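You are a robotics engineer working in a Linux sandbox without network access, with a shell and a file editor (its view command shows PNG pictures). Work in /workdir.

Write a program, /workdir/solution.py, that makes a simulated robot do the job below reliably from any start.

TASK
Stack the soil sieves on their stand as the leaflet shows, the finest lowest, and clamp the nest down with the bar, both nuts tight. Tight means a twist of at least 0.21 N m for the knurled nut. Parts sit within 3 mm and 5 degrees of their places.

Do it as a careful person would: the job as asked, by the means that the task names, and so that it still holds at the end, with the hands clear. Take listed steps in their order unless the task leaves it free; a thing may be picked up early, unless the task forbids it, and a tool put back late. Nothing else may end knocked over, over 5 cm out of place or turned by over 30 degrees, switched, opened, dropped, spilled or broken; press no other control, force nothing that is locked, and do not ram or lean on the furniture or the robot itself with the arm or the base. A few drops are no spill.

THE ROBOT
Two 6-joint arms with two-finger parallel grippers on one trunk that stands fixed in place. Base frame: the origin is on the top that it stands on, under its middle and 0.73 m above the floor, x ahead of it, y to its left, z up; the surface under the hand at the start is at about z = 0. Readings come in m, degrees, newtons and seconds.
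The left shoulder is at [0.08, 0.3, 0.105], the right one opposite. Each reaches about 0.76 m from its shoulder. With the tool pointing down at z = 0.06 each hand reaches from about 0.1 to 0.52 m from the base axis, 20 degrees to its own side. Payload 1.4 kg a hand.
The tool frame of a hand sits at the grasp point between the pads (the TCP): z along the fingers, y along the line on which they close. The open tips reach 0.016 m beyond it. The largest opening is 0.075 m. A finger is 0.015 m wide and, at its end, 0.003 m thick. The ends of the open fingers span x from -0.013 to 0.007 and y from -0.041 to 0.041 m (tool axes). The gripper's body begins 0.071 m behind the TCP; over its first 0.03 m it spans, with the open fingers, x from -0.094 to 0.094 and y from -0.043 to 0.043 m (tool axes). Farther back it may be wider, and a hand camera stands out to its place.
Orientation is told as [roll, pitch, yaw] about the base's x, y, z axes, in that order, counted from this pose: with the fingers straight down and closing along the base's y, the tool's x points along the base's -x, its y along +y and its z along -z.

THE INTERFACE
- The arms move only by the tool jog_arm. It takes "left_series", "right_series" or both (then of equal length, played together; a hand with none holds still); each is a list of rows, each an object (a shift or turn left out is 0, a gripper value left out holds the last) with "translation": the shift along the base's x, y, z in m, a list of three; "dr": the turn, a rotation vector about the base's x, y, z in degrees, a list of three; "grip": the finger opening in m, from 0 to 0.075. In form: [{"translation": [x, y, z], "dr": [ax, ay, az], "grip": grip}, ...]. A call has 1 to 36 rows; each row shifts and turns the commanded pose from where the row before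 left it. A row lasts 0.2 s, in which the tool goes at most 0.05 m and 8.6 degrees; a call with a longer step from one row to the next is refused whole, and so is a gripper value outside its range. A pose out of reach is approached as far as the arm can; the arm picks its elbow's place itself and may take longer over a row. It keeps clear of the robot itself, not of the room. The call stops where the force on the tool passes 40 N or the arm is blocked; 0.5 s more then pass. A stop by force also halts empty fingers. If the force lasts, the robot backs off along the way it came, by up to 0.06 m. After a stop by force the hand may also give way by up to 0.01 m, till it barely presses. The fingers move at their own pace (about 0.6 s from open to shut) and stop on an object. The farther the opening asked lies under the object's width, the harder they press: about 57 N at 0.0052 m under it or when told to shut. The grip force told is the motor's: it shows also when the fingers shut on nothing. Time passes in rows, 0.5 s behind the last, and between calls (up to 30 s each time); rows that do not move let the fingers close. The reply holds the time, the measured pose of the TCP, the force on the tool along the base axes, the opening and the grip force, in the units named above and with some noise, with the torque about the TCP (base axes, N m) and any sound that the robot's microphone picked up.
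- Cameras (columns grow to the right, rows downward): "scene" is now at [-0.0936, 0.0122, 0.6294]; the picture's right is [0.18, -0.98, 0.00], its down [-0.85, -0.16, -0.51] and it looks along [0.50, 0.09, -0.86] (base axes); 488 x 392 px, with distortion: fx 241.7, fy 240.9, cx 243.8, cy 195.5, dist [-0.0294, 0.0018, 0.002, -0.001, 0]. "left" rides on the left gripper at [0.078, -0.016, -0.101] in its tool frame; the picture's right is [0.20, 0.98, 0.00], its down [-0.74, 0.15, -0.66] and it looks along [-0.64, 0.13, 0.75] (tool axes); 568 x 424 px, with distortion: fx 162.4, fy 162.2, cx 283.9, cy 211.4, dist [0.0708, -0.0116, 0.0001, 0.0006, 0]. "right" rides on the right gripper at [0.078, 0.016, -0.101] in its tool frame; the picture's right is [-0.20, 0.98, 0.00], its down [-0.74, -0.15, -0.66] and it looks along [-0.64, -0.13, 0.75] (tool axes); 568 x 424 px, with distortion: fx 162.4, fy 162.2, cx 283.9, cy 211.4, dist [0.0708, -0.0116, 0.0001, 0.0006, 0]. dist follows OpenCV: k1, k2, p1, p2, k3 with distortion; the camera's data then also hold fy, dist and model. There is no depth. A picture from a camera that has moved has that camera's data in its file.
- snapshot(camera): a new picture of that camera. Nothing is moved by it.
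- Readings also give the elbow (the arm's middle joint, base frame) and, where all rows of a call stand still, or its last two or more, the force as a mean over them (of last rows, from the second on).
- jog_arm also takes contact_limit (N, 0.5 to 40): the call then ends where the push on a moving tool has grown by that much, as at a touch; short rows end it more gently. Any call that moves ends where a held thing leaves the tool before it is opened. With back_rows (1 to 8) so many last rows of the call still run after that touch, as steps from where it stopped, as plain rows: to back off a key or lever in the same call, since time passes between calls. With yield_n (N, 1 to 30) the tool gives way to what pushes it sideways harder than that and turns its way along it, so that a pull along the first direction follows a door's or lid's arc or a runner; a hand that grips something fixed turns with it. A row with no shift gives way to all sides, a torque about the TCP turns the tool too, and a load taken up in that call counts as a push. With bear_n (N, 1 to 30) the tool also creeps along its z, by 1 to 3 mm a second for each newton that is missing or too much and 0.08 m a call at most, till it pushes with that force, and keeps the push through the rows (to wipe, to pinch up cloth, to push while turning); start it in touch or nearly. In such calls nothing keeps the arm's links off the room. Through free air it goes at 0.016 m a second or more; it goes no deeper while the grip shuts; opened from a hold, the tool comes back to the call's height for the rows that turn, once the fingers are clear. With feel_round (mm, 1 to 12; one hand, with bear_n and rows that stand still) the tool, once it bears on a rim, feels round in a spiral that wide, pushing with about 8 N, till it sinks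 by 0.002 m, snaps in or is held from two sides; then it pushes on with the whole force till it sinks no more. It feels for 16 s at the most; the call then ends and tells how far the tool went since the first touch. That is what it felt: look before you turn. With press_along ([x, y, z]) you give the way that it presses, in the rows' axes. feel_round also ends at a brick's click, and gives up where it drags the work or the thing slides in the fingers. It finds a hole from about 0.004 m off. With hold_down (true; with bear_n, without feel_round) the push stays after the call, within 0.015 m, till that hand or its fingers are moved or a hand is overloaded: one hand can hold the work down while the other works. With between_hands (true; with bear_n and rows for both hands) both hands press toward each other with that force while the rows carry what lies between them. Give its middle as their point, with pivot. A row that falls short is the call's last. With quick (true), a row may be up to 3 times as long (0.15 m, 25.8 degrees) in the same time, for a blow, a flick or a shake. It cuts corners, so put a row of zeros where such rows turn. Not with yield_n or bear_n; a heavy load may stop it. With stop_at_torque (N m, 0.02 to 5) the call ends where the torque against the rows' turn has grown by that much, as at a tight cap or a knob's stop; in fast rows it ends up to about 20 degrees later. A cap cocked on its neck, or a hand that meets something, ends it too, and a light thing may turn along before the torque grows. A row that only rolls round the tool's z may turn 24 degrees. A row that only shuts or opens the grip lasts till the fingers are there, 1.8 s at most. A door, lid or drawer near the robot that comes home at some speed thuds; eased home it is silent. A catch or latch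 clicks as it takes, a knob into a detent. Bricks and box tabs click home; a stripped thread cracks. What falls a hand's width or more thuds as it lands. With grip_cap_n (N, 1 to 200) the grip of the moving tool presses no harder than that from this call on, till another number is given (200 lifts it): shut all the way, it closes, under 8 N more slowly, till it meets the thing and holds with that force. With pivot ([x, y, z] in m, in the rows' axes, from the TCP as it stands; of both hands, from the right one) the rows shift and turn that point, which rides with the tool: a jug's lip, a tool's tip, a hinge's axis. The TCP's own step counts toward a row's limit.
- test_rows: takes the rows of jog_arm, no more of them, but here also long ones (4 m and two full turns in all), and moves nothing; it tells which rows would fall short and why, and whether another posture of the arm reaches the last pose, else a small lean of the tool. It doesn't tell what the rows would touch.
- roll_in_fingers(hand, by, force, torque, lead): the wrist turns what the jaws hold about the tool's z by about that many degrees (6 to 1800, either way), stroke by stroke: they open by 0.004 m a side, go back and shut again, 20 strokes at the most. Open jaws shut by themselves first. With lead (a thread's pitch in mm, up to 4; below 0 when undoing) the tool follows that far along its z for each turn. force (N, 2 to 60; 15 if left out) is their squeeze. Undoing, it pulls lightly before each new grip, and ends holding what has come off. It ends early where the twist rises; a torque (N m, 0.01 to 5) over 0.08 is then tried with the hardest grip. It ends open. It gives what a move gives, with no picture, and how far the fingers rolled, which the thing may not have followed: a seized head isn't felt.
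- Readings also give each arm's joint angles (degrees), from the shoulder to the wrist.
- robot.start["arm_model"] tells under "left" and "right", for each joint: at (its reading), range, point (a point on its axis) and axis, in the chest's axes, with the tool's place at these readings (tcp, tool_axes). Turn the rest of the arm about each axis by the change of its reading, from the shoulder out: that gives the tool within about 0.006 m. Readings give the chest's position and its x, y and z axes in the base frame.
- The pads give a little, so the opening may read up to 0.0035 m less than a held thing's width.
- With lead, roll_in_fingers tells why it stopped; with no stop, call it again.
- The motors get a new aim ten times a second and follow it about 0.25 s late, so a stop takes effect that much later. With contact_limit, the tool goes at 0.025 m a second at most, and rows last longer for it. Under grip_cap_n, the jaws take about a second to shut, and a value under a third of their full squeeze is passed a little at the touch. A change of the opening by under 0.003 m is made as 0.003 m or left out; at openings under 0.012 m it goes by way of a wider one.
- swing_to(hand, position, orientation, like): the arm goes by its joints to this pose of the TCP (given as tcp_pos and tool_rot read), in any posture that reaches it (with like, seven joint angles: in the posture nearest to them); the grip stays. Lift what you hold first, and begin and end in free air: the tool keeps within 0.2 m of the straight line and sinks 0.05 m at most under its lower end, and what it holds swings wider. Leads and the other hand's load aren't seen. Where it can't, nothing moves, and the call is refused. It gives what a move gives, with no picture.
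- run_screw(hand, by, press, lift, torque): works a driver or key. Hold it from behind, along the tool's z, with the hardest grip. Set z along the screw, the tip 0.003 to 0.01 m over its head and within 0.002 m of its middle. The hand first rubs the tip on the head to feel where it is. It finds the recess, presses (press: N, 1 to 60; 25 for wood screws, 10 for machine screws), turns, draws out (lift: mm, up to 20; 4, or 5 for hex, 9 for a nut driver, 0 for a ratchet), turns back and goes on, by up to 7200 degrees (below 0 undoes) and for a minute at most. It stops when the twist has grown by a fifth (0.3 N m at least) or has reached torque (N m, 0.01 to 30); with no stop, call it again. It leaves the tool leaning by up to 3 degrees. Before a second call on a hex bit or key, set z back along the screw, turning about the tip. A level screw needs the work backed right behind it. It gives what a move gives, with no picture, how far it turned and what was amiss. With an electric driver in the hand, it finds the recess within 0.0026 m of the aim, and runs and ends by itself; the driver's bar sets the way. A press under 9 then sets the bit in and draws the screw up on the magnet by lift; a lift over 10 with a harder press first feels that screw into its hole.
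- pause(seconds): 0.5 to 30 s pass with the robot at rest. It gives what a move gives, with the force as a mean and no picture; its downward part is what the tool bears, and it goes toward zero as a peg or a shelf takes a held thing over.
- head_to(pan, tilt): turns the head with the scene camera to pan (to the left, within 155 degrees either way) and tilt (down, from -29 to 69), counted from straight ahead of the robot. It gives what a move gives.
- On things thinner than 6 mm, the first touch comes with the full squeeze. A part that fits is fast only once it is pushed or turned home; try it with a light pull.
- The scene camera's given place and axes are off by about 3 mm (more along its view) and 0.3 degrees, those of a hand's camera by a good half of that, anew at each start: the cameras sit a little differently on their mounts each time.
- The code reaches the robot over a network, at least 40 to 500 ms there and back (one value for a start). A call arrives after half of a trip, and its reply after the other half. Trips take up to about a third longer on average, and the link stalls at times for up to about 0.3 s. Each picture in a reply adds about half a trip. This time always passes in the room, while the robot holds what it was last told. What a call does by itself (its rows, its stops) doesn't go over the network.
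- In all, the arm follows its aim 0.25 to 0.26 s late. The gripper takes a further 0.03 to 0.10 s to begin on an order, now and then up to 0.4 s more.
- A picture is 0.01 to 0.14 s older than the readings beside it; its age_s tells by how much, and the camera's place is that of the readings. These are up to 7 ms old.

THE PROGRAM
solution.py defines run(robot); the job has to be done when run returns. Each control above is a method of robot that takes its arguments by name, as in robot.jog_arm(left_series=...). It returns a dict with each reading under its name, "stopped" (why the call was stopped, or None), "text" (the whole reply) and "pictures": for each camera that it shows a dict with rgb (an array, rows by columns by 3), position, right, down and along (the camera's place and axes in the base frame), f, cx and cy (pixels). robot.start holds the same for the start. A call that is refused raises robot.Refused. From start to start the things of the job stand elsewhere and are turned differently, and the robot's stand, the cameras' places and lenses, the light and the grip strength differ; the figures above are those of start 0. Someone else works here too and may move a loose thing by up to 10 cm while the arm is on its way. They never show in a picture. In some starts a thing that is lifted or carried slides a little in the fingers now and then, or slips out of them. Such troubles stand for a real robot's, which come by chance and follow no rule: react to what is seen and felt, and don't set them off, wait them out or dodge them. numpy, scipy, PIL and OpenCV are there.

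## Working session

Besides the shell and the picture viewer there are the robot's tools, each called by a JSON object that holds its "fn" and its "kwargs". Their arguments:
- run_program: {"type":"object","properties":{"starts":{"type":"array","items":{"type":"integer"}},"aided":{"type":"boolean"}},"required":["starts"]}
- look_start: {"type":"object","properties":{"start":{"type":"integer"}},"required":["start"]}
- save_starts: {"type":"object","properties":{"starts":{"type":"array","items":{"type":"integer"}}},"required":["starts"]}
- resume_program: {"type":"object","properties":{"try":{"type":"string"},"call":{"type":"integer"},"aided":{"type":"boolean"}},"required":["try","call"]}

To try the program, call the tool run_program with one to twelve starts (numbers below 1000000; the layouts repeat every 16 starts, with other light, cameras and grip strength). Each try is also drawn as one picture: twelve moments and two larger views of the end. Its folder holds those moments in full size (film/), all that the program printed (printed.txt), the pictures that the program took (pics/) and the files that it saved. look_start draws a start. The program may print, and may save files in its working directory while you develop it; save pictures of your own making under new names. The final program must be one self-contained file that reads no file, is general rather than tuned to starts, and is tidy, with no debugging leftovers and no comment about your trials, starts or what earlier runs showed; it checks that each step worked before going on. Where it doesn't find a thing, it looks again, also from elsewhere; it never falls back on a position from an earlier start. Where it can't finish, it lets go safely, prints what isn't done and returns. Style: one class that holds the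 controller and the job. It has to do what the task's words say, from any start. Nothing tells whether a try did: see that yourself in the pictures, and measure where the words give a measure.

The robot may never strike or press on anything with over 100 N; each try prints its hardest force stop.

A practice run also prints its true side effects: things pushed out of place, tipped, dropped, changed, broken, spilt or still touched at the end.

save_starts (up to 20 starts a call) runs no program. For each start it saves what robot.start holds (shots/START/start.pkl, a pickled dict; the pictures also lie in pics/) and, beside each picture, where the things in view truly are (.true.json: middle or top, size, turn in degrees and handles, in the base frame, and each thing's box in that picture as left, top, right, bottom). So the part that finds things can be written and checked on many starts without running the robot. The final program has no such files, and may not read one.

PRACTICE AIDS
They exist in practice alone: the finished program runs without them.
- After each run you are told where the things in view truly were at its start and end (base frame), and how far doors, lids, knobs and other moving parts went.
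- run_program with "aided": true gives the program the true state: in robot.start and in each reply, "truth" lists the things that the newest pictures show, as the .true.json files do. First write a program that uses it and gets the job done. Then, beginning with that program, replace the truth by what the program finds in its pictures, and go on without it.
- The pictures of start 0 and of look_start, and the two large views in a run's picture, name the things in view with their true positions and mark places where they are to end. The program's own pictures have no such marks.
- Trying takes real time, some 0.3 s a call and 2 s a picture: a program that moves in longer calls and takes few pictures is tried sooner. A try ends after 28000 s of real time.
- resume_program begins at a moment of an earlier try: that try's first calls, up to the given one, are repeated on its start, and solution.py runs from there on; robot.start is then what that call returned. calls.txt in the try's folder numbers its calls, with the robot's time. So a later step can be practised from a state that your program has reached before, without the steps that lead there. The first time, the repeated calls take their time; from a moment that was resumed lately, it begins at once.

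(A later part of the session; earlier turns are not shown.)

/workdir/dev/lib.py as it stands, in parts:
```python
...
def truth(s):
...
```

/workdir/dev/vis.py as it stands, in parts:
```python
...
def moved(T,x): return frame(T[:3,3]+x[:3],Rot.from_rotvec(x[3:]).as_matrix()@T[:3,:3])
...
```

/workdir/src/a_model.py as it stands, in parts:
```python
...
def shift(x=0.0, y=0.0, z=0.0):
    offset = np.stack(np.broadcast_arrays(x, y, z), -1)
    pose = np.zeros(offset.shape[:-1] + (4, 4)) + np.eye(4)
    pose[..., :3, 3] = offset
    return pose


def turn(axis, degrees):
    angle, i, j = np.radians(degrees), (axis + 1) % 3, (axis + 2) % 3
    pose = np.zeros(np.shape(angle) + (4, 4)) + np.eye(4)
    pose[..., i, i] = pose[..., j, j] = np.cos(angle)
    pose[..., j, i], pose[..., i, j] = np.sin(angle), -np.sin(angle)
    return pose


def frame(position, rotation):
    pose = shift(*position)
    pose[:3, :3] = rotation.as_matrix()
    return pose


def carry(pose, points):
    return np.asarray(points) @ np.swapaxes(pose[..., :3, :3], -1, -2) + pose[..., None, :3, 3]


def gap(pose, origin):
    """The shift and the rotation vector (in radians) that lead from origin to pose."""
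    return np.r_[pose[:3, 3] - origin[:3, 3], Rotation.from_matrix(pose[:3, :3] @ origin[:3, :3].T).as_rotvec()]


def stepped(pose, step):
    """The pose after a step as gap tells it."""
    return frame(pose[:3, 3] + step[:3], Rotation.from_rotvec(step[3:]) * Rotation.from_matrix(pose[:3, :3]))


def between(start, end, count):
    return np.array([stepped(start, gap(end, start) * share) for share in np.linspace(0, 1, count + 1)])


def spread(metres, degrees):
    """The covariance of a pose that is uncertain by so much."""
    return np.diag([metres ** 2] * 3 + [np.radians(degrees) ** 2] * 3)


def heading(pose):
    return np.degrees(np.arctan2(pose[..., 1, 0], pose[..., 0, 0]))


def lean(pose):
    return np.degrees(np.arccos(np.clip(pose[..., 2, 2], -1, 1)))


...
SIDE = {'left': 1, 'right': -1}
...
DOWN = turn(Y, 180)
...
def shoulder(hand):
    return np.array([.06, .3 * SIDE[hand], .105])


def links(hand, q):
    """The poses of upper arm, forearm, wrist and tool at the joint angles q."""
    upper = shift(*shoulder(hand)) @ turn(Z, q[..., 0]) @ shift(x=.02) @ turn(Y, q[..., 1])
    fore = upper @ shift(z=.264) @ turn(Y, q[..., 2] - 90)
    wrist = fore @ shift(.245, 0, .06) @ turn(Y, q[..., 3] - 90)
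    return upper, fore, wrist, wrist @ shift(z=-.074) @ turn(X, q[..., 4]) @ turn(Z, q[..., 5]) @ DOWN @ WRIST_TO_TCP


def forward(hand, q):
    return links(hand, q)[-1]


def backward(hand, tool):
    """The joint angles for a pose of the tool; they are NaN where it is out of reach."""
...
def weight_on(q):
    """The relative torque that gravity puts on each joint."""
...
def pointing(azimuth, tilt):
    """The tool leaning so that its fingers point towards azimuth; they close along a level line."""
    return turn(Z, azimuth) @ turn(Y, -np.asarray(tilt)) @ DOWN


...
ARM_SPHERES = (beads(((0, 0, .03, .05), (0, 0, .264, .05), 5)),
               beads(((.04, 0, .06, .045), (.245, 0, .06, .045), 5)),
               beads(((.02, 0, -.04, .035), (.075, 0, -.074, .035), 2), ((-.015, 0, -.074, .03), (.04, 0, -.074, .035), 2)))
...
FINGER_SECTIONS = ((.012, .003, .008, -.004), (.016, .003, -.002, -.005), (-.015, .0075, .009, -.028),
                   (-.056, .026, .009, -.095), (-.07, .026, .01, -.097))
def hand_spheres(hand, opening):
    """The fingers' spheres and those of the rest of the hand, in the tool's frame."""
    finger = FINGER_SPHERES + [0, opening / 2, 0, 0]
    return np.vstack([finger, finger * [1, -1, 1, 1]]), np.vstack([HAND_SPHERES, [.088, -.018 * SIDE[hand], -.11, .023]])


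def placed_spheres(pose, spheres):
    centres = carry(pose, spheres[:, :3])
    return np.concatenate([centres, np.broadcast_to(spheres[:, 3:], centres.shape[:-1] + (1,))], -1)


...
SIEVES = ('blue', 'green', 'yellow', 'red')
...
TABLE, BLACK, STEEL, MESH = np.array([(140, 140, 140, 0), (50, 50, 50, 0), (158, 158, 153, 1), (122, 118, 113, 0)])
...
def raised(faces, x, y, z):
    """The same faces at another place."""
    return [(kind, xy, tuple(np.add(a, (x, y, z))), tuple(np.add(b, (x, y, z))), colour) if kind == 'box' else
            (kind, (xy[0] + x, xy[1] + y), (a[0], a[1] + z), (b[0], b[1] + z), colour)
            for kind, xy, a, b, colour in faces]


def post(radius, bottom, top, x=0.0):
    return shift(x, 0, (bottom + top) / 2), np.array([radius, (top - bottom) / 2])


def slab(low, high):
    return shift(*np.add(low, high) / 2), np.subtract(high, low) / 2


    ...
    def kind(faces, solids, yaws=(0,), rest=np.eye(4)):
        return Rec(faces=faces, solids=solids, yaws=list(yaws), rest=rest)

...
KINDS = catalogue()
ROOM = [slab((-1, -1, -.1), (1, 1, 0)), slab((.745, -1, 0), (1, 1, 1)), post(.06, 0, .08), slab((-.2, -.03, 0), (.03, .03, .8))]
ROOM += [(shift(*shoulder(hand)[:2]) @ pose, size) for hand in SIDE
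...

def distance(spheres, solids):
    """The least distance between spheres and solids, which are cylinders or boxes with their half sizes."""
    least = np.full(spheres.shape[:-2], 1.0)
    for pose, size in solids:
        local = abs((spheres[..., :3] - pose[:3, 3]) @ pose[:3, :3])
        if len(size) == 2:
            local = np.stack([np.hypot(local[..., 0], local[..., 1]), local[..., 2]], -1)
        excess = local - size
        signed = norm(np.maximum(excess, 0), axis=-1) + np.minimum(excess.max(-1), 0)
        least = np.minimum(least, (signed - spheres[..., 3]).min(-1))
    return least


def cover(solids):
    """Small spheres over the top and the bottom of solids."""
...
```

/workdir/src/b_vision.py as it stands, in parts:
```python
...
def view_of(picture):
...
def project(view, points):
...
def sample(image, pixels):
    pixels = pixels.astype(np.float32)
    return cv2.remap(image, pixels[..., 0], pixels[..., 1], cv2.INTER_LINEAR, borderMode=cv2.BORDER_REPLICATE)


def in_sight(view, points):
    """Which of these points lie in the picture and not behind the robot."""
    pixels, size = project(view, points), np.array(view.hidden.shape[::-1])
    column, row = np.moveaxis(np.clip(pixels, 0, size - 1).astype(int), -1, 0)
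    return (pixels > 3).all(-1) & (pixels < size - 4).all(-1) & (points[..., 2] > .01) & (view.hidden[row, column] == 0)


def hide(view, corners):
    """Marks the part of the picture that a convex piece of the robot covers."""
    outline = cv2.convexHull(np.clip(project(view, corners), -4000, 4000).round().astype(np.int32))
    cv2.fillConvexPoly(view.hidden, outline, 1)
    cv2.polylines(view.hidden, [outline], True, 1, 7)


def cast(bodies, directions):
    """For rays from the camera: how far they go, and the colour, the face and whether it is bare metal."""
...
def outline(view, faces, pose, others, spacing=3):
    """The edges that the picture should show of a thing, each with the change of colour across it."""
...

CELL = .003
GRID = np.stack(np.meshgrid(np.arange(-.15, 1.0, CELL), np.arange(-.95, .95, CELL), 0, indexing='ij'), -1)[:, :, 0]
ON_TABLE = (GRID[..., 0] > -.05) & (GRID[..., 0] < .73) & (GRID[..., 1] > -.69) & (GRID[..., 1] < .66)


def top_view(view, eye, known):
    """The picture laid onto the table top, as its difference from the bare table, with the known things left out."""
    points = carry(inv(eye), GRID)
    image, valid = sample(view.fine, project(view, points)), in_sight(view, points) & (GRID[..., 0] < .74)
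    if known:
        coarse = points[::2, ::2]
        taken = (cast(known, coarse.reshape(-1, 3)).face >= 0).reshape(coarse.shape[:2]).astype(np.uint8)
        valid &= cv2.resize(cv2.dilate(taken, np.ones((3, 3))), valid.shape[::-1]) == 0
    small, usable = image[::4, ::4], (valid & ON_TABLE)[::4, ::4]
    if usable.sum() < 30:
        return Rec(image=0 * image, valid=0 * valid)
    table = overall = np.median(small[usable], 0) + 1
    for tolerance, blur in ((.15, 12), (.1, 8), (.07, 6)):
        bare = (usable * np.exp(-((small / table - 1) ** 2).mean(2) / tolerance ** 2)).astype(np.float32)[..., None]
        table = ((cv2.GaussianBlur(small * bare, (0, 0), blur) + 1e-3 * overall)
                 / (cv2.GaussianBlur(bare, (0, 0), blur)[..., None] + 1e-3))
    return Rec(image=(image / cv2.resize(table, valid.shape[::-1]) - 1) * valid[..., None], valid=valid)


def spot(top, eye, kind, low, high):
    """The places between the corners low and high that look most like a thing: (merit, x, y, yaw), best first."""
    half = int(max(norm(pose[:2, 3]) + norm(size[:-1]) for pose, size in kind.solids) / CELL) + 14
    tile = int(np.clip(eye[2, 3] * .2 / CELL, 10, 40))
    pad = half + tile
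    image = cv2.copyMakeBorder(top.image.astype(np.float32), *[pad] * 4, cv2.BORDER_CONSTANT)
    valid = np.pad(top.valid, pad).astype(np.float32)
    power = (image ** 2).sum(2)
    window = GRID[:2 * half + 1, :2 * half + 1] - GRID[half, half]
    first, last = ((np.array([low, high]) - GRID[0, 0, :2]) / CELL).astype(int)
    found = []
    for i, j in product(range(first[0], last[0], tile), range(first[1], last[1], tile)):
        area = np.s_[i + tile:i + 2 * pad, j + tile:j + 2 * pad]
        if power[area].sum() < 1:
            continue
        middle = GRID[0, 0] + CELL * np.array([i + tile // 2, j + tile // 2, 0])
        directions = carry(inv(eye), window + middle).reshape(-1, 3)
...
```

View /workdir/dev/sheet.png

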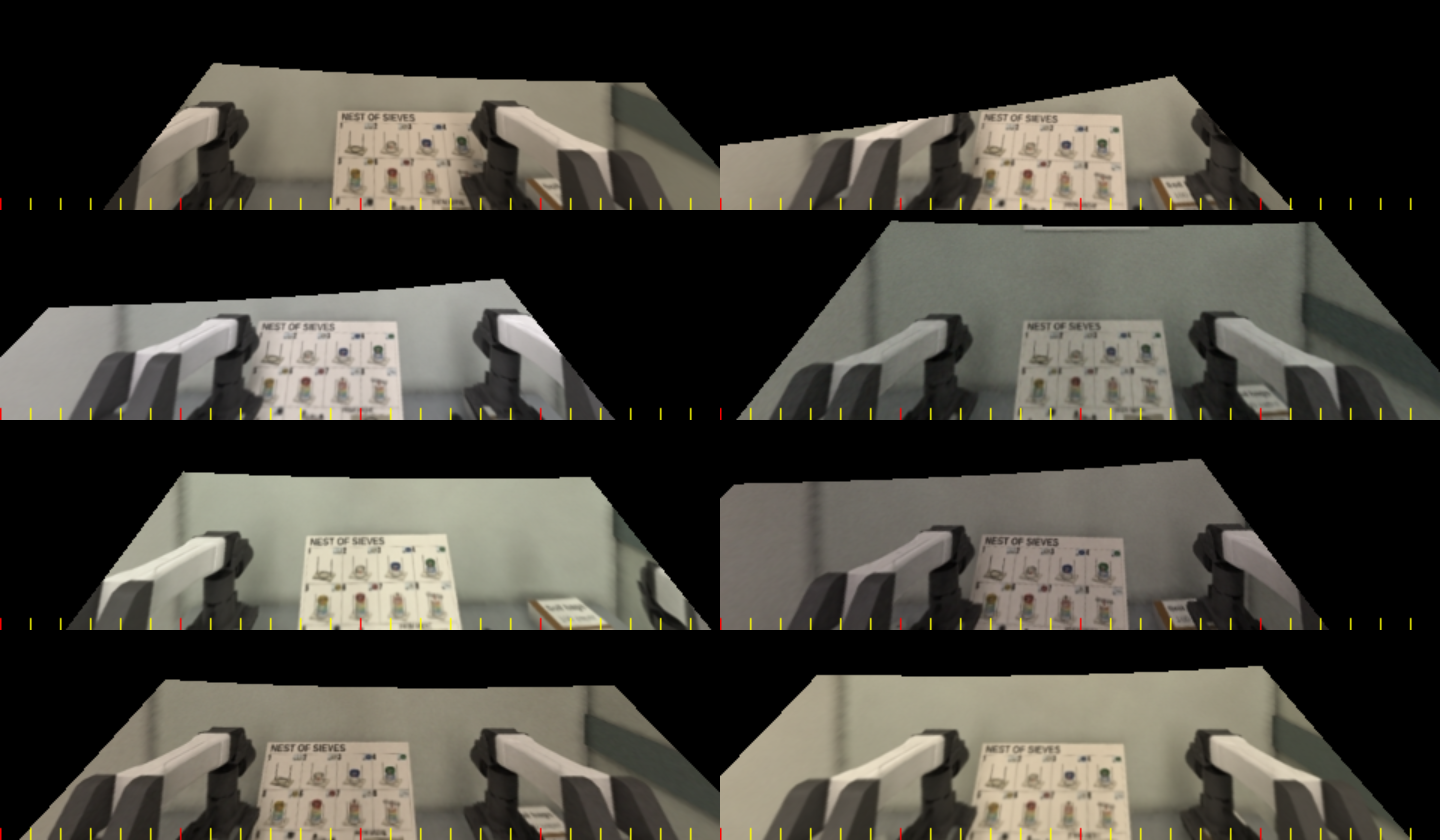

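```bash
cd /workdir/src; python3 - <<'E'
s=open('a_model.py').read()
a=s.index("ROOM = [slab(");b=s.index("def distance(")
s=s[:a]+'''TABLE_TOP = slab((-1, -1, -.1), (1, 1, 0))
FIXTURES = [slab((.745, -1, 0), (1, 1, 1)), post(.06, 0, .06), (turn(Y, -12) @ shift(z=.35), np.array([.045, .35]))]
FIXTURES += [(shift(*shoulder(hand)[:2]) @ pose, size) for hand in SIDE
             for pose, size in (slab((-.035, -.1, 0), (.035, .1, .01)), post(.05, 0, .1))]


'''+s[b:]
s=s.replace('''def placed_spheres(''','''def arm_spheres(hand, q):
    return np.concatenate([placed_spheres(*pair) for pair in zip(links(hand, q), ARM_SPHERES)], -2)


def placed_spheres(''')
open('a_model.py','w').write(s)
s=open('b_vision.py').read()
a=s.index("CELL = .003")
s=s[:a]+'''CELL = .003
GRID = np.stack(np.meshgrid(np.arange(-.05, .85, CELL), np.arange(-.95, .95, CELL), 0, indexing='ij'), -1)[:, :, 0]
VIVID = 2.5 * np.eye(3) - .5


def top_view(view, eye, known):
    """The picture laid onto the table top, as its difference from the bare table, with the known things left out."""
    points = carry(inv(eye), GRID)
    image, valid = sample(view.fine, project(view, points)), in_sight(view, points) & (GRID[..., 0] < .74)
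    coarse = points[1::3, 1::3]
    taken = (cast(known, coarse.reshape(-1, 3)).face >= 0).reshape(coarse.shape[:2]).astype(np.uint8)
    valid &= cv2.resize(cv2.dilate(taken, np.ones((2, 2))), valid.shape[::-1]) == 0
    small, usable = image[::4, ::4], (valid & (abs(GRID[..., 1]) < .7))[::4, ::4]
    if usable.sum() < 30:
        return Rec(image=0 * image, valid=0 * valid)
    table = overall = np.median(small[usable], 0) + 1
    for tolerance, blur in ((.15, 12), (.1, 8), (.07, 6)):
        bare = (usable * np.exp(-((small / table - 1) ** 2).mean(2) / tolerance ** 2)).astype(np.float32)[..., None]
        table = ((cv2.GaussianBlur(small * bare, (0, 0), blur) + 1e-3 * overall)
                 / (cv2.GaussianBlur(bare, (0, 0), blur)[..., None] + 1e-3))
    return Rec(image=(image / cv2.resize(table, valid.shape[::-1]) - 1) @ VIVID * valid[..., None], valid=valid)


def spot(top, eye, kind, low, high):
    """The places between the corners low and high that look most like a thing: (merit, x, y, yaw), best first."""
    half = int(max(norm(pose[:2, 3]) + norm(size[:-1]) for pose, size in kind.solids) / CELL) + 14
    tile = int(np.clip(eye[2, 3] * .2 / CELL, 10, 40)) * (1 if len(kind.yaws) == 1 else 2)
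    pad = half + tile
    image = cv2.copyMakeBorder(top.image.astype(np.float32), *[pad] * 4, cv2.BORDER_CONSTANT)
    power, valid = (image ** 2).sum(2), np.pad(top.valid, pad).astype(np.float32)
    window = GRID[:2 * half + 1, :2 * half + 1] - GRID[half, half]
    first, last = ((np.clip([low, high], (0, -.75), (.72, .75)) - GRID[0, 0, :2]) / CELL).astype(int)
    found = []
    for i, j in product(range(first[0], last[0], tile), range(first[1], last[1], tile)):
        area = np.s_[i + tile:i + 2 * pad, j + tile:j + 2 * pad]
        if power[area].sum() < 1:
            continue
        middle = GRID[0, 0] + CELL * np.array([i + tile // 2, j + tile // 2, 0])
        directions = carry(inv(eye), window + middle).reshape(-1, 3)
        for yaw in kind.yaws:
            seen = cast([(kind.faces, inv(eye) @ shift(*middle) @ turn(Z, yaw) @ kind.rest)], directions)
            body = (seen.face >= 0).reshape(window.shape[:2]).astype(np.float32)
            shadow = .3 * cv2.GaussianBlur(body, (0, 0), 3) * (1 - body)
            model = (seen.colour.reshape(window.shape) / TABLE[:3] - 1) @ VIVID - shadow[..., None]
            mask = cv2.dilate(body, cv2.getStructuringElement(cv2.MORPH_ELLIPSE, (9, 9)))
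            model = cv2.GaussianBlur(model.astype(np.float32), (0, 0), .8) * mask[..., None]
            energy = (model ** 2).sum(2)
            shared, there, expected = (cv2.matchTemplate(a[area], b, cv2.TM_CCORR) for a, b in
                                       ((image, model), (power, mask), (valid, energy)))
            merit = 2 * shared / (there + .7 * expected + .3 * energy.sum() + 1e-6)
            for _ in range(2):
                cell = np.unravel_index(merit.argmax(), merit.shape)
                found.append((merit[cell], *(GRID[0, 0, :2] + CELL * np.add((i, j), cell)), yaw))
                cv2.circle(merit, (int(cell[1]), int(cell[0])), 12, 0, -1)
    best = []
    for candidate in sorted(found, reverse=True):
        if len(best) < 4 and all(norm(np.subtract(candidate[1:3], other[1:3])) > .025 for other in best):
            best.append(candidate)
    return best


'''
open('b_vision.py','w').write(s)
E
cat > c_control.py <<'E'
# ------------------------------------------------------------------------------ controller and job

# The filter's state starts with 24 numbers for each arm: the offsets of its joints, their play, their sag
# under gravity and the seat of its camera. Then come the scene camera's seat and each thing's x, y and yaw.
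ARM_ERRORS = np.r_[1.3, 1, 2, 2, 3.5, 4.5, [.12] * 3, [.2] * 3, [.6] * 6, [.0017] * 3, [.0035] * 3]
SCENE_ERRORS = np.r_[.003, .003, .005, [.006] * 3]
SLOTS = {'left': np.arange(24), 'right': np.arange(24, 48), 'scene': np.arange(48, 54)}
NAMES = ('leaflet', 'stand', 'packet', 'lid', *SIEVES, 'pan', 'nut 1', 'nut 2', 'bar')
PARKED = np.array([0., -35, 80, 55, 0, 0])
BALL = np.array([way / norm(way) for way in product((-1, 0, 1), repeat=3) if any(way)])


class SieveJob:
    """Drives the robot through the job. A step that goes wrong raises RuntimeError, and is then tried anew."""

    def __init__(self, robot):
        self.robot, self.now = robot, robot.start
        self.random = np.random.default_rng(0)
        self.things = {name: Rec(name=name, kind=KINDS[name.split()[0]], slots=54 + 3 * i + np.arange(3),
                                 known=False, mounted=False, height=0.0) for i, name in enumerate(NAMES)}
        self.stand = self.things['stand']
        self.covariance = np.diag(np.r_[ARM_ERRORS, ARM_ERRORS, SCENE_ERRORS, np.zeros(3 * len(NAMES))] ** 2)
        self.state = np.zeros(len(self.covariance))
        self.mounts = {hand: inv(self.reading(hand)) @ view_of(robot.start['pictures'][hand]).pose for hand in SIDE}
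        self.last_seen_from = {hand: backward(hand, self.reading(hand)) for hand in SIDE}
        self.loads = dict.fromkeys(SIDE)

    # ------------------------------------------------------------------------------ where things are

    def reading(self, hand):
        return frame(self.now[f'{hand}_tcp_pos'], Rotation.from_euler('xyz', self.now[f'{hand}_tool_rot'], degrees=True)) @ DOWN

    def opening(self, hand):
        return self.now[f'{hand}_gripper_width']

    def joint_errors(self, hand, q, state=None):
        offset, play, sag, _ = (self.state if state is None else state)[SLOTS[hand]].reshape(4, 6)
        return offset + play + sag * weight_on(q)

    def joints(self, hand):
        """The true joint angles."""
        q = backward(hand, self.reading(hand))
        return q + self.joint_errors(hand, q)

    def as_read(self, hand, q):
        return q - self.joint_errors(hand, q - self.joint_errors(hand, q))

    def tool(self, hand):
        return forward(hand, self.joints(hand))

    def mount(self, hand, state=None):
        return stepped(self.mounts[hand], (self.state if state is None else state)[SLOTS[hand][18:]])

    def eye(self, view, state=None):
        """The true pose of the camera that took a picture."""
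        state = self.state if state is None else state
        if view.camera == 'scene':
            return view.pose @ stepped(np.eye(4), state[SLOTS['scene']])
        return forward(view.camera, view.q + self.joint_errors(view.camera, view.q, state)) @ self.mount(view.camera, state)

    def pose(self, thing, state=None):
        x, y, yaw = (self.state if state is None else state)[thing.slots]
        pose = shift(x, y, thing.height) @ turn(Z, yaw) @ thing.kind.rest
        return self.pose(self.stand, state) @ pose if thing.mounted else pose

    def hold(self, hand):
        """The pose of the held part in the tool's frame."""
        return self.mount(hand) @ self.loads[hand].pose

    def assume(self, thing, place, doubt, height=0.0, mounted=False):
        """Takes a thing to lie at (x, y, yaw), on the table or in the stand's frame, give or take doubt."""
        thing.known, thing.height, thing.mounted = True, height, mounted
        self.state[thing.slots] = place
        self.covariance[thing.slots] = self.covariance[:, thing.slots] = 0
        self.loosen(thing, doubt)

    def loosen(self, thing, doubt):
        turning = np.degrees(doubt / .06) * (len(thing.kind.yaws) > 1)
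        self.covariance[thing.slots, thing.slots] += np.square([doubt, doubt, turning])

    def standing(self, but=()):
        return [thing for thing in self.things.values() if thing.known and not any(thing is other for other in but)]

    def nest(self):
        return [thing for thing in self.standing() if thing.mounted]

    # --------------------------------------------------------------------------------------- looking

    def look(self, camera):
        view = view_of(self.robot.snapshot(camera=camera)['pictures'][camera])
        view.camera = camera
        if camera in SIDE:
            view.q = backward(camera, view.pose @ inv(self.mounts[camera]))
            self.forget_play(camera, view.q)
            self.hide_fingers(view)
        to_camera = inv(self.eye(view))
        for hand in SIDE.keys() - {camera}:
            spheres = np.vstack([arm_spheres(hand, self.joints(hand)),
                                 placed_spheres(self.tool(hand), np.vstack(hand_spheres(hand, self.opening(hand))))])
            for *centre, radius in placed_spheres(to_camera, spheres):
                if centre[2] > 1.5 * radius:
                    hide(view, centre + 1.1 * radius * BALL)
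        return view

    def forget_play(self, hand, q):
        """A joint that has moved lies anew within its play."""
        kept, slots = np.exp(-abs(q - self.last_seen_from[hand]) / 8 - .03), SLOTS[hand][6:12]
        self.state[slots] *= kept
        self.covariance[slots] *= kept[:, None]
        self.covariance[:, slots] *= kept
        self.covariance[slots, slots] += (1 - kept ** 2) * ARM_ERRORS[6:12] ** 2
        self.last_seen_from[hand] = q

    def hide_fingers(self, view):
        to_camera, half = inv(self.mount(view.camera)), self.opening(view.camera) / 2
        pieces = [[(x, side * (half + y), z) for z, thickness, *edges in sections for x in edges for y in (0, thickness)]
                  for side in (-1, 1) for sections in (FINGER_SECTIONS[:3], FINGER_SECTIONS[2:])]
        pieces += [product((.01, -.097), (-.045, .045), (-.064, -.09)), product((-.015, -.05), (-.03, .03), (-.09, -.17))]
        for corners in pieces:
            hide(view, carry(to_camera, list(corners)))

    def bodies(self, view, but=()):
        """The faces and the pose before the camera of all that is known."""
        to_camera = inv(self.eye(view))
        bodies = [(thing.kind.faces, to_camera @ self.pose(thing)) for thing in self.standing(but)]
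        return bodies + [(load.thing.kind.faces, to_camera @ self.tool(hand) @ self.hold(hand))
                         for hand, load in self.loads.items() if load and not any(load.thing is other for other in but)]

    def expect(self, view, thing, state):
        """Where a thing should lie before the camera, and how that depends on the state."""
        pose = inv(self.eye(view, state)) @ self.pose(thing, state)
        slopes = np.zeros((6, len(state)))
        for slot in {*SLOTS[view.camera], *thing.slots, *self.stand.slots}:
            nudged = state + 1e-6 * (np.arange(len(state)) == slot)
            slopes[:, slot] = gap(inv(self.eye(view, nudged)) @ self.pose(thing, nudged), pose) / 1e-6
        return pose, slopes

    def sight(self, view, thing):
        """Whether a thing is at its place, or None if the picture can't tell. What is seen goes into the filter."""
        parts = self.nest() if thing is self.stand else []
        faces = thing.kind.faces + [face for part in parts
                                    for face in raised(part.kind.faces, *self.state[part.slots[:2]], part.height)]
        guess, slopes = self.expect(view, thing, self.state)
        leeway_ = 1.5 * slopes @ self.covariance @ slopes.T + spread(.0008, .4)
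        found = fit(view, faces, guess, leeway_, self.bodies(view, [thing, *parts]))
        if found is None or found.evidence < 12:
            return None
        if found.score < .45 or found.surprise > 25:
            return False
        place, size = guess[:3, 3], thing.kind.solids[0][1][:2].max()
        blur = .25 * norm(place) / view.lens[0, 0]
        noise = spread(blur, np.degrees(blur / size))
        noise[:3, :3] += np.outer(place, place) * (blur / size) ** 2
        pull, state = np.linalg.solve(leeway_, gap(found.pose, guess)), self.state
        for _ in range(3):
            guess, slopes = self.expect(view, thing, state)
            news = found.information @ (gap(found.pose, guess) + slopes @ (state - self.state)) + pull
            gain = self.covariance @ slopes.T @ inv(np.eye(6) + found.information @ (noise + slopes @ self.covariance @ slopes.T))
            state = self.state + gain @ news
        covariance = self.covariance - gain @ found.information @ slopes @ self.covariance
        self.state, self.covariance = state, (covariance + covariance.T) / 2
        return True

    def seek(self, view, thing, reach):
        """Searches a picture for a thing, within reach of where it was last thought to be."""
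        eye, near = self.eye(view), self.state[thing.slots[:2]]
        top = top_view(view, eye, self.bodies(view, [thing] + (self.nest() if thing is self.stand else [])))
        state, covariance, before = self.state.copy(), self.covariance.copy(), dict(vars(thing))
        for merit, x, y, yaw in spot(top, eye, thing.kind, near - reach, near + reach):
            if merit > .55:
                if thing is self.stand and before['known']:
                    yaw += 180 * round((state[thing.slots[2]] - yaw) / 180)
                self.assume(thing, (x, y, yaw), .006)
                if self.sight(view, thing):
                    return True
        self.state, self.covariance = state, covariance
        vars(thing).update(before)
        return False

    def review(self, view, reach=.8):
        """Checks the loose things that a picture shows within reach, and follows those that have been moved."""
        place = self.eye(view)[:3, 3]
        near = [thing for thing in self.standing() if not thing.mounted and norm(self.pose(thing)[:3, 3] - place) < reach]
        for thing in [thing for thing in near if self.sight(view, thing) is False]:
            self.seek(view, thing, .14)

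    def viewpoint(self, hand, target, span, unlike=()):
        """Joint angles in free air from which the hand's camera sees a point, as unlike some others as can be."""
        outward = np.degrees(np.arctan2(*(target - shoulder(hand))[1::-1]))
        azimuth, tilt, roll = self.random.uniform((-55, 0, -35), (55, 55, 35), (400, 3)).T
        cameras = pointing(outward + azimuth, tilt) @ turn(Z, roll) @ self.mount(hand)
        askew = self.random.uniform(-.4, .4, (400, 3)) * (1, 1, 0) + (0, 0, 1)
        cameras[:, :3, 3] = target - span * np.einsum('nij,nj->ni', cameras[:, :3, :3], askew)
        q = backward(hand, cameras @ inv(self.mount(hand)))
        q = q[self.leeway(hand, q) > 5]
        room = self.clearance(hand, q)
        if not len(q) or room.max() < .025:
            return None
        novelty = np.min([norm(q - other, axis=1) for other in unlike] + [np.full(len(q), 70)], 0)
        return q[np.argmax(np.minimum(room, .06) * 2000 + novelty)]

    def look_at(self, hand, target, span, unlike=()):
        q = self.viewpoint(hand, np.array(target, float), span, unlike)
        if q is None:
            return None
        self.travel(hand, q)
        return self.look(hand)

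    def find(self, thing):
        """Searches the whole table for a thing: with the scene camera, and then with the hands' cameras."""
        thing.known = False
        for hand in SIDE:
            self.park(hand)
        for pan in (0, 35, -35, 0):
            self.turn_head(pan)
            if self.seek(self.look('scene'), thing, 2):
                return self.turn_head(0)
        for hand in SIDE:
            for x, y in ((.45, .05), (.2, .05), (.55, .3), (.35, .35), (.45, .55), (.25, .55)):
                view = self.look_at(hand, (x, y * SIDE[hand], 0), .33)
                if view and self.seek(view, thing, 2):
                    return self.park(hand)
            self.park(hand)
        raise RuntimeError(f'the {thing.name} is not to be found')

    def turn_head(self, pan):
        if norm(np.subtract(self.now['head pan, tilt'], (pan, 56))) > 1:
            self.now = self.robot.head_to(pan=pan, tilt=56)

    def watch(self, view):
        """Finds how the held part lies in the fingers; tells whether it is still there."""
        load, to_camera = self.loads[view.camera], inv(self.mount(view.camera))
        axes = np.kron(np.eye(2), to_camera[:3, :3])
        axes[:3, 3:] = np.cross(to_camera[:3, :3].T, load.pose[:3, 3] - to_camera[:3, 3]).T
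        slip = axes @ np.diag(np.square([.001, .0007, .001, .015, .03, .015])) @ axes.T
        for scale in (1, 16):
            found = fit(view, load.thing.kind.faces, load.pose, scale * slip, self.bodies(view, [load.thing]))
            if found and found.score > .5:
                load.pose = found.pose
                return True
        return False

    # ---------------------------------------------------------------------------------------- moving

    def leeway(self, hand, q):
        return np.minimum(leeway(self.as_read(hand, q)), leeway(q) + 2)

    def solids(self, things):
        return [(self.pose(thing) @ inv(thing.kind.rest if i else np.eye(4)) @ pose, size)
                for thing in things for i, (pose, size) in enumerate(thing.kind.solids)]

    def clearance(self, hand, q, opening=None, load=None, touching=()):
        """The room around the arm at each of the joint angles q. The fingers and the load, which is a thing
        with its pose in the tool's frame, may come up to the table and to the things that they are touching."""
        if load is None and self.loads[hand]:
            load = self.loads[hand].thing, self.hold(hand)
        fingers, body = hand_spheres(hand, self.opening(hand) if opening is None else opening)
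        if load:
            fingers = np.vstack([fingers, placed_spheres(load[1], cover(load[0].kind.solids))])
        tool, arm = forward(hand, q), arm_spheres(hand, q)
        fingers, body = placed_spheres(tool, fingers), np.concatenate([placed_spheres(tool, body), arm[..., 3:, :]], -2)
        but = [load[0]] if load else []
        sides = [self.state[thing.slots[1]] for thing in self.standing() if not thing.mounted]
        walls = [slab((-1, max([.46] + sides) + .13, 0), (1, 2, 1)), slab((-1, -2, 0), (1, min([-.46] + sides) - .16, 1))]
        other, = SIDE.keys() - {hand}
        walls += [(shift(*sphere[:3]), np.array([.07, .07])) for sphere in
                  [*arm_spheres(other, self.joints(other))[4::3], *carry(self.tool(other), [(0, 0, -.04), (0, 0, -.13)])]]
        return np.minimum(distance(body, FIXTURES + walls + self.solids(self.standing(but)) + [TABLE_TOP]),
                          distance(fingers, FIXTURES + walls + self.solids(self.standing([*but, *touching]))
                                   + ([] if touching else [TABLE_TOP])))

    def route(self, hand, goal, opening):
        """A short and roomy path of joint angles to the goal, over waypoints whose legs are checked as needed."""
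        start = self.joints(hand)
        ends = forward(hand, np.array([start, goal]))
        bearing, out, up = np.array(list(product(np.radians(range(0, 360, 30)), (.06, .13), (.005, .05)))).T
        tools = [shift(out * np.cos(bearing), out * np.sin(bearing), up) @ ends[:, None], shift(z=[.02, .05, .1]) @ ends[:, None]]
        mixed = forward(hand, start + self.random.random((250, 1)) * (goal - start))
        mixed = shift(*self.random.uniform((-.15, -.15, 0), (.1, .15, .2), (250, 3)).T) @ mixed
        nodes = backward(hand, np.vstack([mixed] + [some.reshape(-1, 4, 4) for some in tools]))
        nodes = np.vstack([start, goal, nodes[self.leeway(hand, nodes) > 2]])
        room = self.clearance(hand, nodes, opening)
        least = min(.005, room[:2].min() - .002)
        keep = (room > max(least, .008)) | (np.arange(len(nodes)) < 2)
        nodes, room = nodes[keep], room[keep]

        def strain(q, room):
            tipped = lean(forward(hand, q) @ self.hold(hand)) if self.loads[hand] else 0
            return 1 + (np.maximum(.03 - room, 0) / .008) ** 2 + (tipped / 12) ** 2

        lengths = norm((nodes[:, None] - nodes) * (7, 7, 5, 3, 3, 2), axis=2) / 1000
        costs = lengths * np.sqrt(np.outer(*[strain(nodes, room)] * 2)) + .05
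        checked = set()
        for _ in range(300):
            total, previous = dijkstra(costs, indices=0, return_predecessors=True)
            if total[1] > 1e3:
                break
            path = [1]
            while path[0]:
                path.insert(0, previous[path[0]])
            legs = [leg for leg in zip(path, path[1:]) if leg not in checked]
            if not legs:
                return nodes[path]
            for i, j in legs:
                q = np.linspace(nodes[i], nodes[j], int(lengths[i, j] / .012) + 3)
                room = self.clearance(hand, q, opening)
                costs[i, j] = lengths[i, j] * strain(q, room).mean() + .05 if room.min() > least else 1e4
                checked.add((i, j))
        raise RuntimeError(f'no free way for the {hand} hand')

    def jog(self, hand, rows, **options):
        self.now = self.robot.jog_arm(**{f'{hand}_series': rows}, **options)
        return self.now['stopped']

    def rows(self, hand, path):
        """The rows that lead the tool from where it is through a path of true joint angles."""
        poses = [self.reading(hand), *forward(hand, self.as_read(hand, path))]
        steps = [gap(b, a) for a, b in zip(poses, poses[1:])]
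        return [{'translation': step[:3].tolist(), 'dr': np.degrees(step[3:]).tolist()} for step in steps]

    def play(self, hand, rows, **options):
        for first in range(0, len(rows), 36):
            if self.jog(hand, rows[first:first + 36], **options):
                raise RuntimeError(f'the {hand} arm was stopped: {self.now["stopped"]}')

    def travel(self, hand, goal, grip=None):
        """Goes to the true joint angles of the goal, round whatever is in the way."""
        corners = self.route(hand, goal, max(grip or 0, self.opening(hand)))
        fine = np.vstack([np.linspace(a, b, 61)[1:] for a, b in zip(corners, corners[1:])])
        poses = forward(hand, np.vstack([corners[0], fine]))
        steps = np.array([gap(b, a) for a, b in zip(poses, poses[1:])])
        pace = np.clip(.012 + .4 * self.clearance(hand, fine), .012, .035)
        clock = np.cumsum(np.maximum(norm(steps[:, :3], axis=1) / pace, np.degrees(norm(steps[:, 3:], axis=1)) / (200 * pace)))
        ticks = np.linspace(0, clock[-1], int(clock[-1]) + 2)[1:]
        rows = self.rows(hand, np.array([np.interp(ticks, clock, angles) for angles in fine.T]).T)
        if grip is not None:
            rows[0]['grip'] = grip
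        self.play(hand, rows + [{}])

    def park(self, hand):
        if abs(self.joints(hand) - PARKED).max() > 12:
            self.travel(hand, PARKED)

    def line(self, hand, goal, pace=.01):
        """The rows that take the tool straight to a true pose."""
        step = gap(goal, self.tool(hand))
        count = int(max(norm(step[:3]) / pace, np.degrees(norm(step[3:])) / 6)) + 1
        path = backward(hand, between(self.tool(hand), goal, count)[1:])
        if self.leeway(hand, path).min() < -2:
            raise RuntimeError(f'out of the {hand} arm\'s reach')
        return self.rows(hand, path)

    def reach(self, hand, goal, within=.001, tries=3):
        """Goes straight to a true pose, and makes up for what the soft joints leave undone."""
        for _ in range(tries):
            miss = gap(goal, self.tool(hand))
            if max(norm(miss[:3]), .06 * norm(miss[3:])) < within:
                break
            self.play(hand, self.line(hand, goal))

    def touch(self, hand, goal, force=3):
        """Creeps towards a true pose; tells whether something was met on the way."""
        return bool(self.jog(hand, self.line(hand, goal, .002)[:36], contact_limit=force))

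    def grip(self, hand, opening):
        self.jog(hand, [{'grip': float(opening)}])

E
cat > d_job.py <<'E'
    # --------------------------------------------------------------------------------------- the job

    def survey(self):
        """Finds the things, and learns each arm's errors from a few looks at the stand."""
        for hand in SIDE:
            self.play(hand, self.line(hand, shift(z=.035) @ self.tool(hand)))
            self.park(hand)
        self.turn_head(0)
        view = self.look('scene')
        for thing in self.things.values():
            self.seek(view, thing, 2)
        for thing in self.things.values():
            if not thing.known and thing.name != 'packet':
                self.find(thing)
        for hand in SIDE:
            visited = []
            for span in (.36, .3, .26, .24, .24):
                view = self.look_at(hand, self.pose(self.stand)[:3, 3] + (0, 0, .05), span, visited)
                if view:
                    visited.append(view.q)
                    if self.sight(view, self.stand):
                        self.review(view, .4)
            self.park(hand)

E
cat > ../dev/tail.py <<'E'

# ================= development wrapper
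import sys,pickle,time,traceback
np.set_printoptions(precision=4,suppress=True,linewidth=170)
class Proxy:
    def __init__(s,r): s.r=r;s.start=r.start;s.Refused=r.Refused;s.log=[('start',{},r.start)];s.truth={};s.n=0;s.note(r.start)
    def note(s,o):
        for t in o.get('truth',[]): s.truth.setdefault(t['name'],[]).append(t)
    def __getattr__(s,name):
        def f(**k):
            s.n+=1;o=getattr(s.r,name)(**k);s.log.append((name,k,o));s.note(o)
            if name!='snapshot':
                h='left' if 'left_series' in k or k.get('hand')=='left' else 'right'
                ex=[(a,b) for a,b in o.items() if 'reach' in a or 'sound' in a or 'feel' in a]
                print('  #%d %s %s %d t%.1f'%(s.n,name[:4],h[0],len(k.get(h+'_series',[])),o['time_s']),o[h+'_tcp_pos'],'F',o[h+'_force'],'T',o[h+'_torque'],'w',o[h+'_gripper_width'],o[h+'_finger_force'],o['stopped'] or '',ex or '',{a:b for a,b in k.items() if 'series' not in a} or '')
            return o
        return f
FITS=[]
_fit=fit
def fit(view,faces,guess,cov,others=()):
    f=_fit(view,faces,guess,cov,others);e=f and outline(view,faces,f.pose,others)
    FITS.append(dict(n=view.n,f=f and vars(f),guess=guess,px=e and e.pixels,cov=cov));return f
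class Dev(SieveJob):
    def look(s,c):
        v=super().look(c);v.n=s.robot.n;s.robot.log[-1][2]['hidden']=np.packbits(v.hidden);s.robot.log[-1][2]['last']=s.now;return v
    def tell(s,tag,v,name,r):
        F=FITS[-1];F['name']=tag+' '+name;f=F['f'];F['eye']=s.eye(v)
        print('  @%d %s %s %s %s'%(v.n,v.camera[0],tag,name,r),f and 'sc %.2f ev %d su %.1f d %s'%(f['score'],f['evidence'],f['surprise'],(gap(f['pose'],F['guess'])*([1e3]*3+[57.3]*3)).round(1)),end=' ')
    def sight(s,v,t):
        r=super().sight(v,t);s.tell('sight',v,t.name,r);print(s.state[t.slots]);return r
    def watch(s,v):
        r=super().watch(v);s.tell('watch',v,s.loads[v.camera].thing.name,r);H=s.hold(v.camera);print((H[:3,3]*1e3).round(1),'lean %.1f'%lean(s.tool(v.camera)@H));return r
    def route(s,h,g,o):
        t=time.time();p=super().route(h,g,o);print('  route',h,len(p),'%.1fs'%(time.time()-t),'room %.3f'%min(s.clearance(h,np.linspace(a,b,30)).min() for a,b in zip(p,p[1:])));return p
    def mark(s,tag):
        d={k:v for k,v in vars(s).items() if k!='robot'};pickle.dump(d,open('ck_%d.pkl'%s.robot.n,'wb'));print('== MARK',tag,s.robot.n,'real %.0f'%(time.time()-T0))
    def load(s,path):
        vars(s).update(pickle.load(open(path,'rb')));s.robot.n=int(path.split('_')[-1][:-4])
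        for t in s.things.values(): t.kind=KINDS[t.name.split()[0]]
    def report(s):
        sd=np.sqrt(np.diag(s.covariance))
        for h in SIDE: x=s.state[SLOTS[h]];print(h,x[:6].round(1),x[12:18].round(1),(x[18:21]*1e3).round(1),'sd',sd[SLOTS[h]][:6].round(1),(sd[SLOTS[h]][18:21]*1e3).round(1))
        for t in s.things.values(): print(t.name,t.known,s.pose(t)[:3,3],'%.1f'%heading(s.pose(t)),sd[t.slots])
def run(robot):
    global T0
    T0=time.time();out=sys.stdout;sys.stdout=open('out.txt','w');p=Proxy(robot)
    try:
        j=Dev.__new__(Dev);j.robot=p
        try: script(j,p)
        except Exception: print(traceback.format_exc());print(traceback.format_exc()[-600:],file=out)
        j.report()
    finally:
        pickle.dump(dict(log=p.log,fits=FITS,n0=p.n-len(p.log)+1),open('log.pkl','wb'));sys.stdout.close();sys.stdout=out;print('real %.0f s, %d calls'%(time.time()-T0,p.n))
E
cat > ../dev/mk.sh <<'E'
#!/bin/bash
# usage: mk.sh  (final)  |  mk.sh script.py (development build)
cd /workdir
if [ -n "$1" ]; then cat src/[a-d]_*.py dev/tail.py $1 > solution.py; else cat src/[a-e]_*.py > solution.py; fi
python3 -m py_compile solution.py && wc -l solution.py
E
chmod +x ../dev/mk.sh; cd ../dev
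sed -i "s#^for f in sorted.*#exec(compile(''.join(open(f).read() for f in sorted(glob.glob('/workdir/src/[a-d]_*.py'))),'/workdir/solution.py','exec'))#" lib.py
cat > s1.py <<'E'
def script(j,p):
    j.__init__(p);j.survey();j.mark('survey')
E
./mk.sh dev/s1.py
```

```text
978 solution.py
```

{"fn": "run_program", "kwargs": {"starts": [6], "aided": true}}

```text
start 6: the program ran to its end; ended at 0 s after 0 calls; force stops 0; side effects: none; picture: runs/009_start6/film.png
truly, at the start (base frame, m): sieve stand middle [0.39, -0.018, 0.096], turned 90.0 degrees; sieve pan middle [0.437, -0.53, 0.015], turned -44.0 degrees; blue sieve middle [0.219, 0.348, 0.018], turned -92.0 degrees; green sieve middle [0.228, -0.372, 0.018], turned 120.0 degrees; yellow sieve middle [0.391, 0.159, 0.018], turned -87.0 degrees; red sieve middle [0.273, -0.199, 0.018], turned -73.0 degrees; sieve lid middle [0.251, 0.214, 0.017], turned -168.0 degrees; clamp bar middle [0.47, 0.364, 0.008], turned 87.0 degrees; knurled nut middle [0.499, -0.35, 0.01], turned -76.0 degrees; knurled nut middle [0.434, -0.36, 0.01], turned 94.0 degrees; sieve leaflet middle [0.624, -0.056, 0.133], turned -90.0 degrees; soil bag packet middle [0.64, -0.5, 0.025], turned -86.0 degrees
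truly, at the end (base frame, m): sieve stand middle [0.39, -0.018, 0.096], turned 90.0 degrees; sieve pan middle [0.437, -0.53, 0.015], turned -44.0 degrees; blue sieve middle [0.219, 0.348, 0.018], turned -92.0 degrees; green sieve middle [0.228, -0.372, 0.018], turned 120.0 degrees; yellow sieve middle [0.391, 0.159, 0.018], turned -87.0 degrees; red sieve middle [0.273, -0.199, 0.018], turned -73.0 degrees; sieve lid middle [0.251, 0.214, 0.017], turned -168.0 degrees; clamp bar middle [0.47, 0.364, 0.008], turned 87.0 degrees; knurled nut middle [0.499, -0.35, 0.01], turned -76.0 degrees; knurled nut middle [0.434, -0.36, 0.01], turned 94.0 degrees; sieve leaflet middle [0.624, -0.056, 0.133], turned -90.0 degrees; soil bag packet middle [0.64, -0.5, 0.025], turned -86.0 degrees
Traceback (most recent call last):
  File "solution.py", line 972, in run
    try: script(j,p)
         ~~~~~~^^^^^
  File "solution.py", line 978, in script
    j.__init__(p);j.survey();j.mark('survey')
                  ~~~~~~~~^^
  File "solution.py", line 905, in survey
    self.play(hand, self.line(hand, shift(z=.035) @ self.tool(hand)))
                    ~~~~~~~~~^^^^^^^^^^^^^^^^^^^^^^^^^^^^^^^^^^^^^^^
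  File "solution.py", line 882, in line
    raise RuntimeError(f'out of the {hand} arm\'s reach')
RuntimeError: out of the left arm's reach

real 0 s, 0 calls
```

```bash
cd /workdir; sed -i '/self.play(hand, self.line(hand, shift(z=.035)/d' src/d_job.py; dev/mk.sh dev/s1.py
```

```text
977 solution.py
```

{"fn": "run_program", "kwargs": {"starts": [6], "aided": true}}

```text
start 6: the program ran to its end; ended at 65 s after 26 calls; force stops 0; side effects: none; picture: runs/010_start6/film.png
truly, at the start (base frame, m): sieve stand middle [0.39, -0.018, 0.096], turned 90.0 degrees; sieve pan middle [0.437, -0.53, 0.015], turned -44.0 degrees; blue sieve middle [0.219, 0.348, 0.018], turned -92.0 degrees; green sieve middle [0.228, -0.372, 0.018], turned 120.0 degrees; yellow sieve middle [0.391, 0.159, 0.018], turned -87.0 degrees; red sieve middle [0.273, -0.199, 0.018], turned -73.0 degrees; sieve lid middle [0.251, 0.214, 0.017], turned -168.0 degrees; clamp bar middle [0.47, 0.364, 0.008], turned 87.0 degrees; knurled nut middle [0.499, -0.35, 0.01], turned -76.0 degrees; knurled nut middle [0.434, -0.36, 0.01], turned 94.0 degrees; sieve leaflet middle [0.624, -0.056, 0.133], turned -90.0 degrees; soil bag packet middle [0.64, -0.5, 0.025], turned -86.0 degrees
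truly, at the end (base frame, m): sieve stand middle [0.39, -0.018, 0.096], turned 90.0 degrees; sieve pan middle [0.437, -0.53, 0.015], turned -44.0 degrees; blue sieve middle [0.219, 0.348, 0.018], turned -92.0 degrees; green sieve middle [0.228, -0.372, 0.018], turned 120.0 degrees; yellow sieve middle [0.391, 0.159, 0.018], turned -87.0 degrees; red sieve middle [0.273, -0.199, 0.018], turned -73.0 degrees; sieve lid middle [0.251, 0.214, 0.017], turned -168.0 degrees; clamp bar middle [0.47, 0.364, 0.008], turned 87.0 degrees; knurled nut middle [0.499, -0.35, 0.01], turned -76.0 degrees; knurled nut middle [0.434, -0.36, 0.01], turned 94.0 degrees
real 66 s, 26 calls
```

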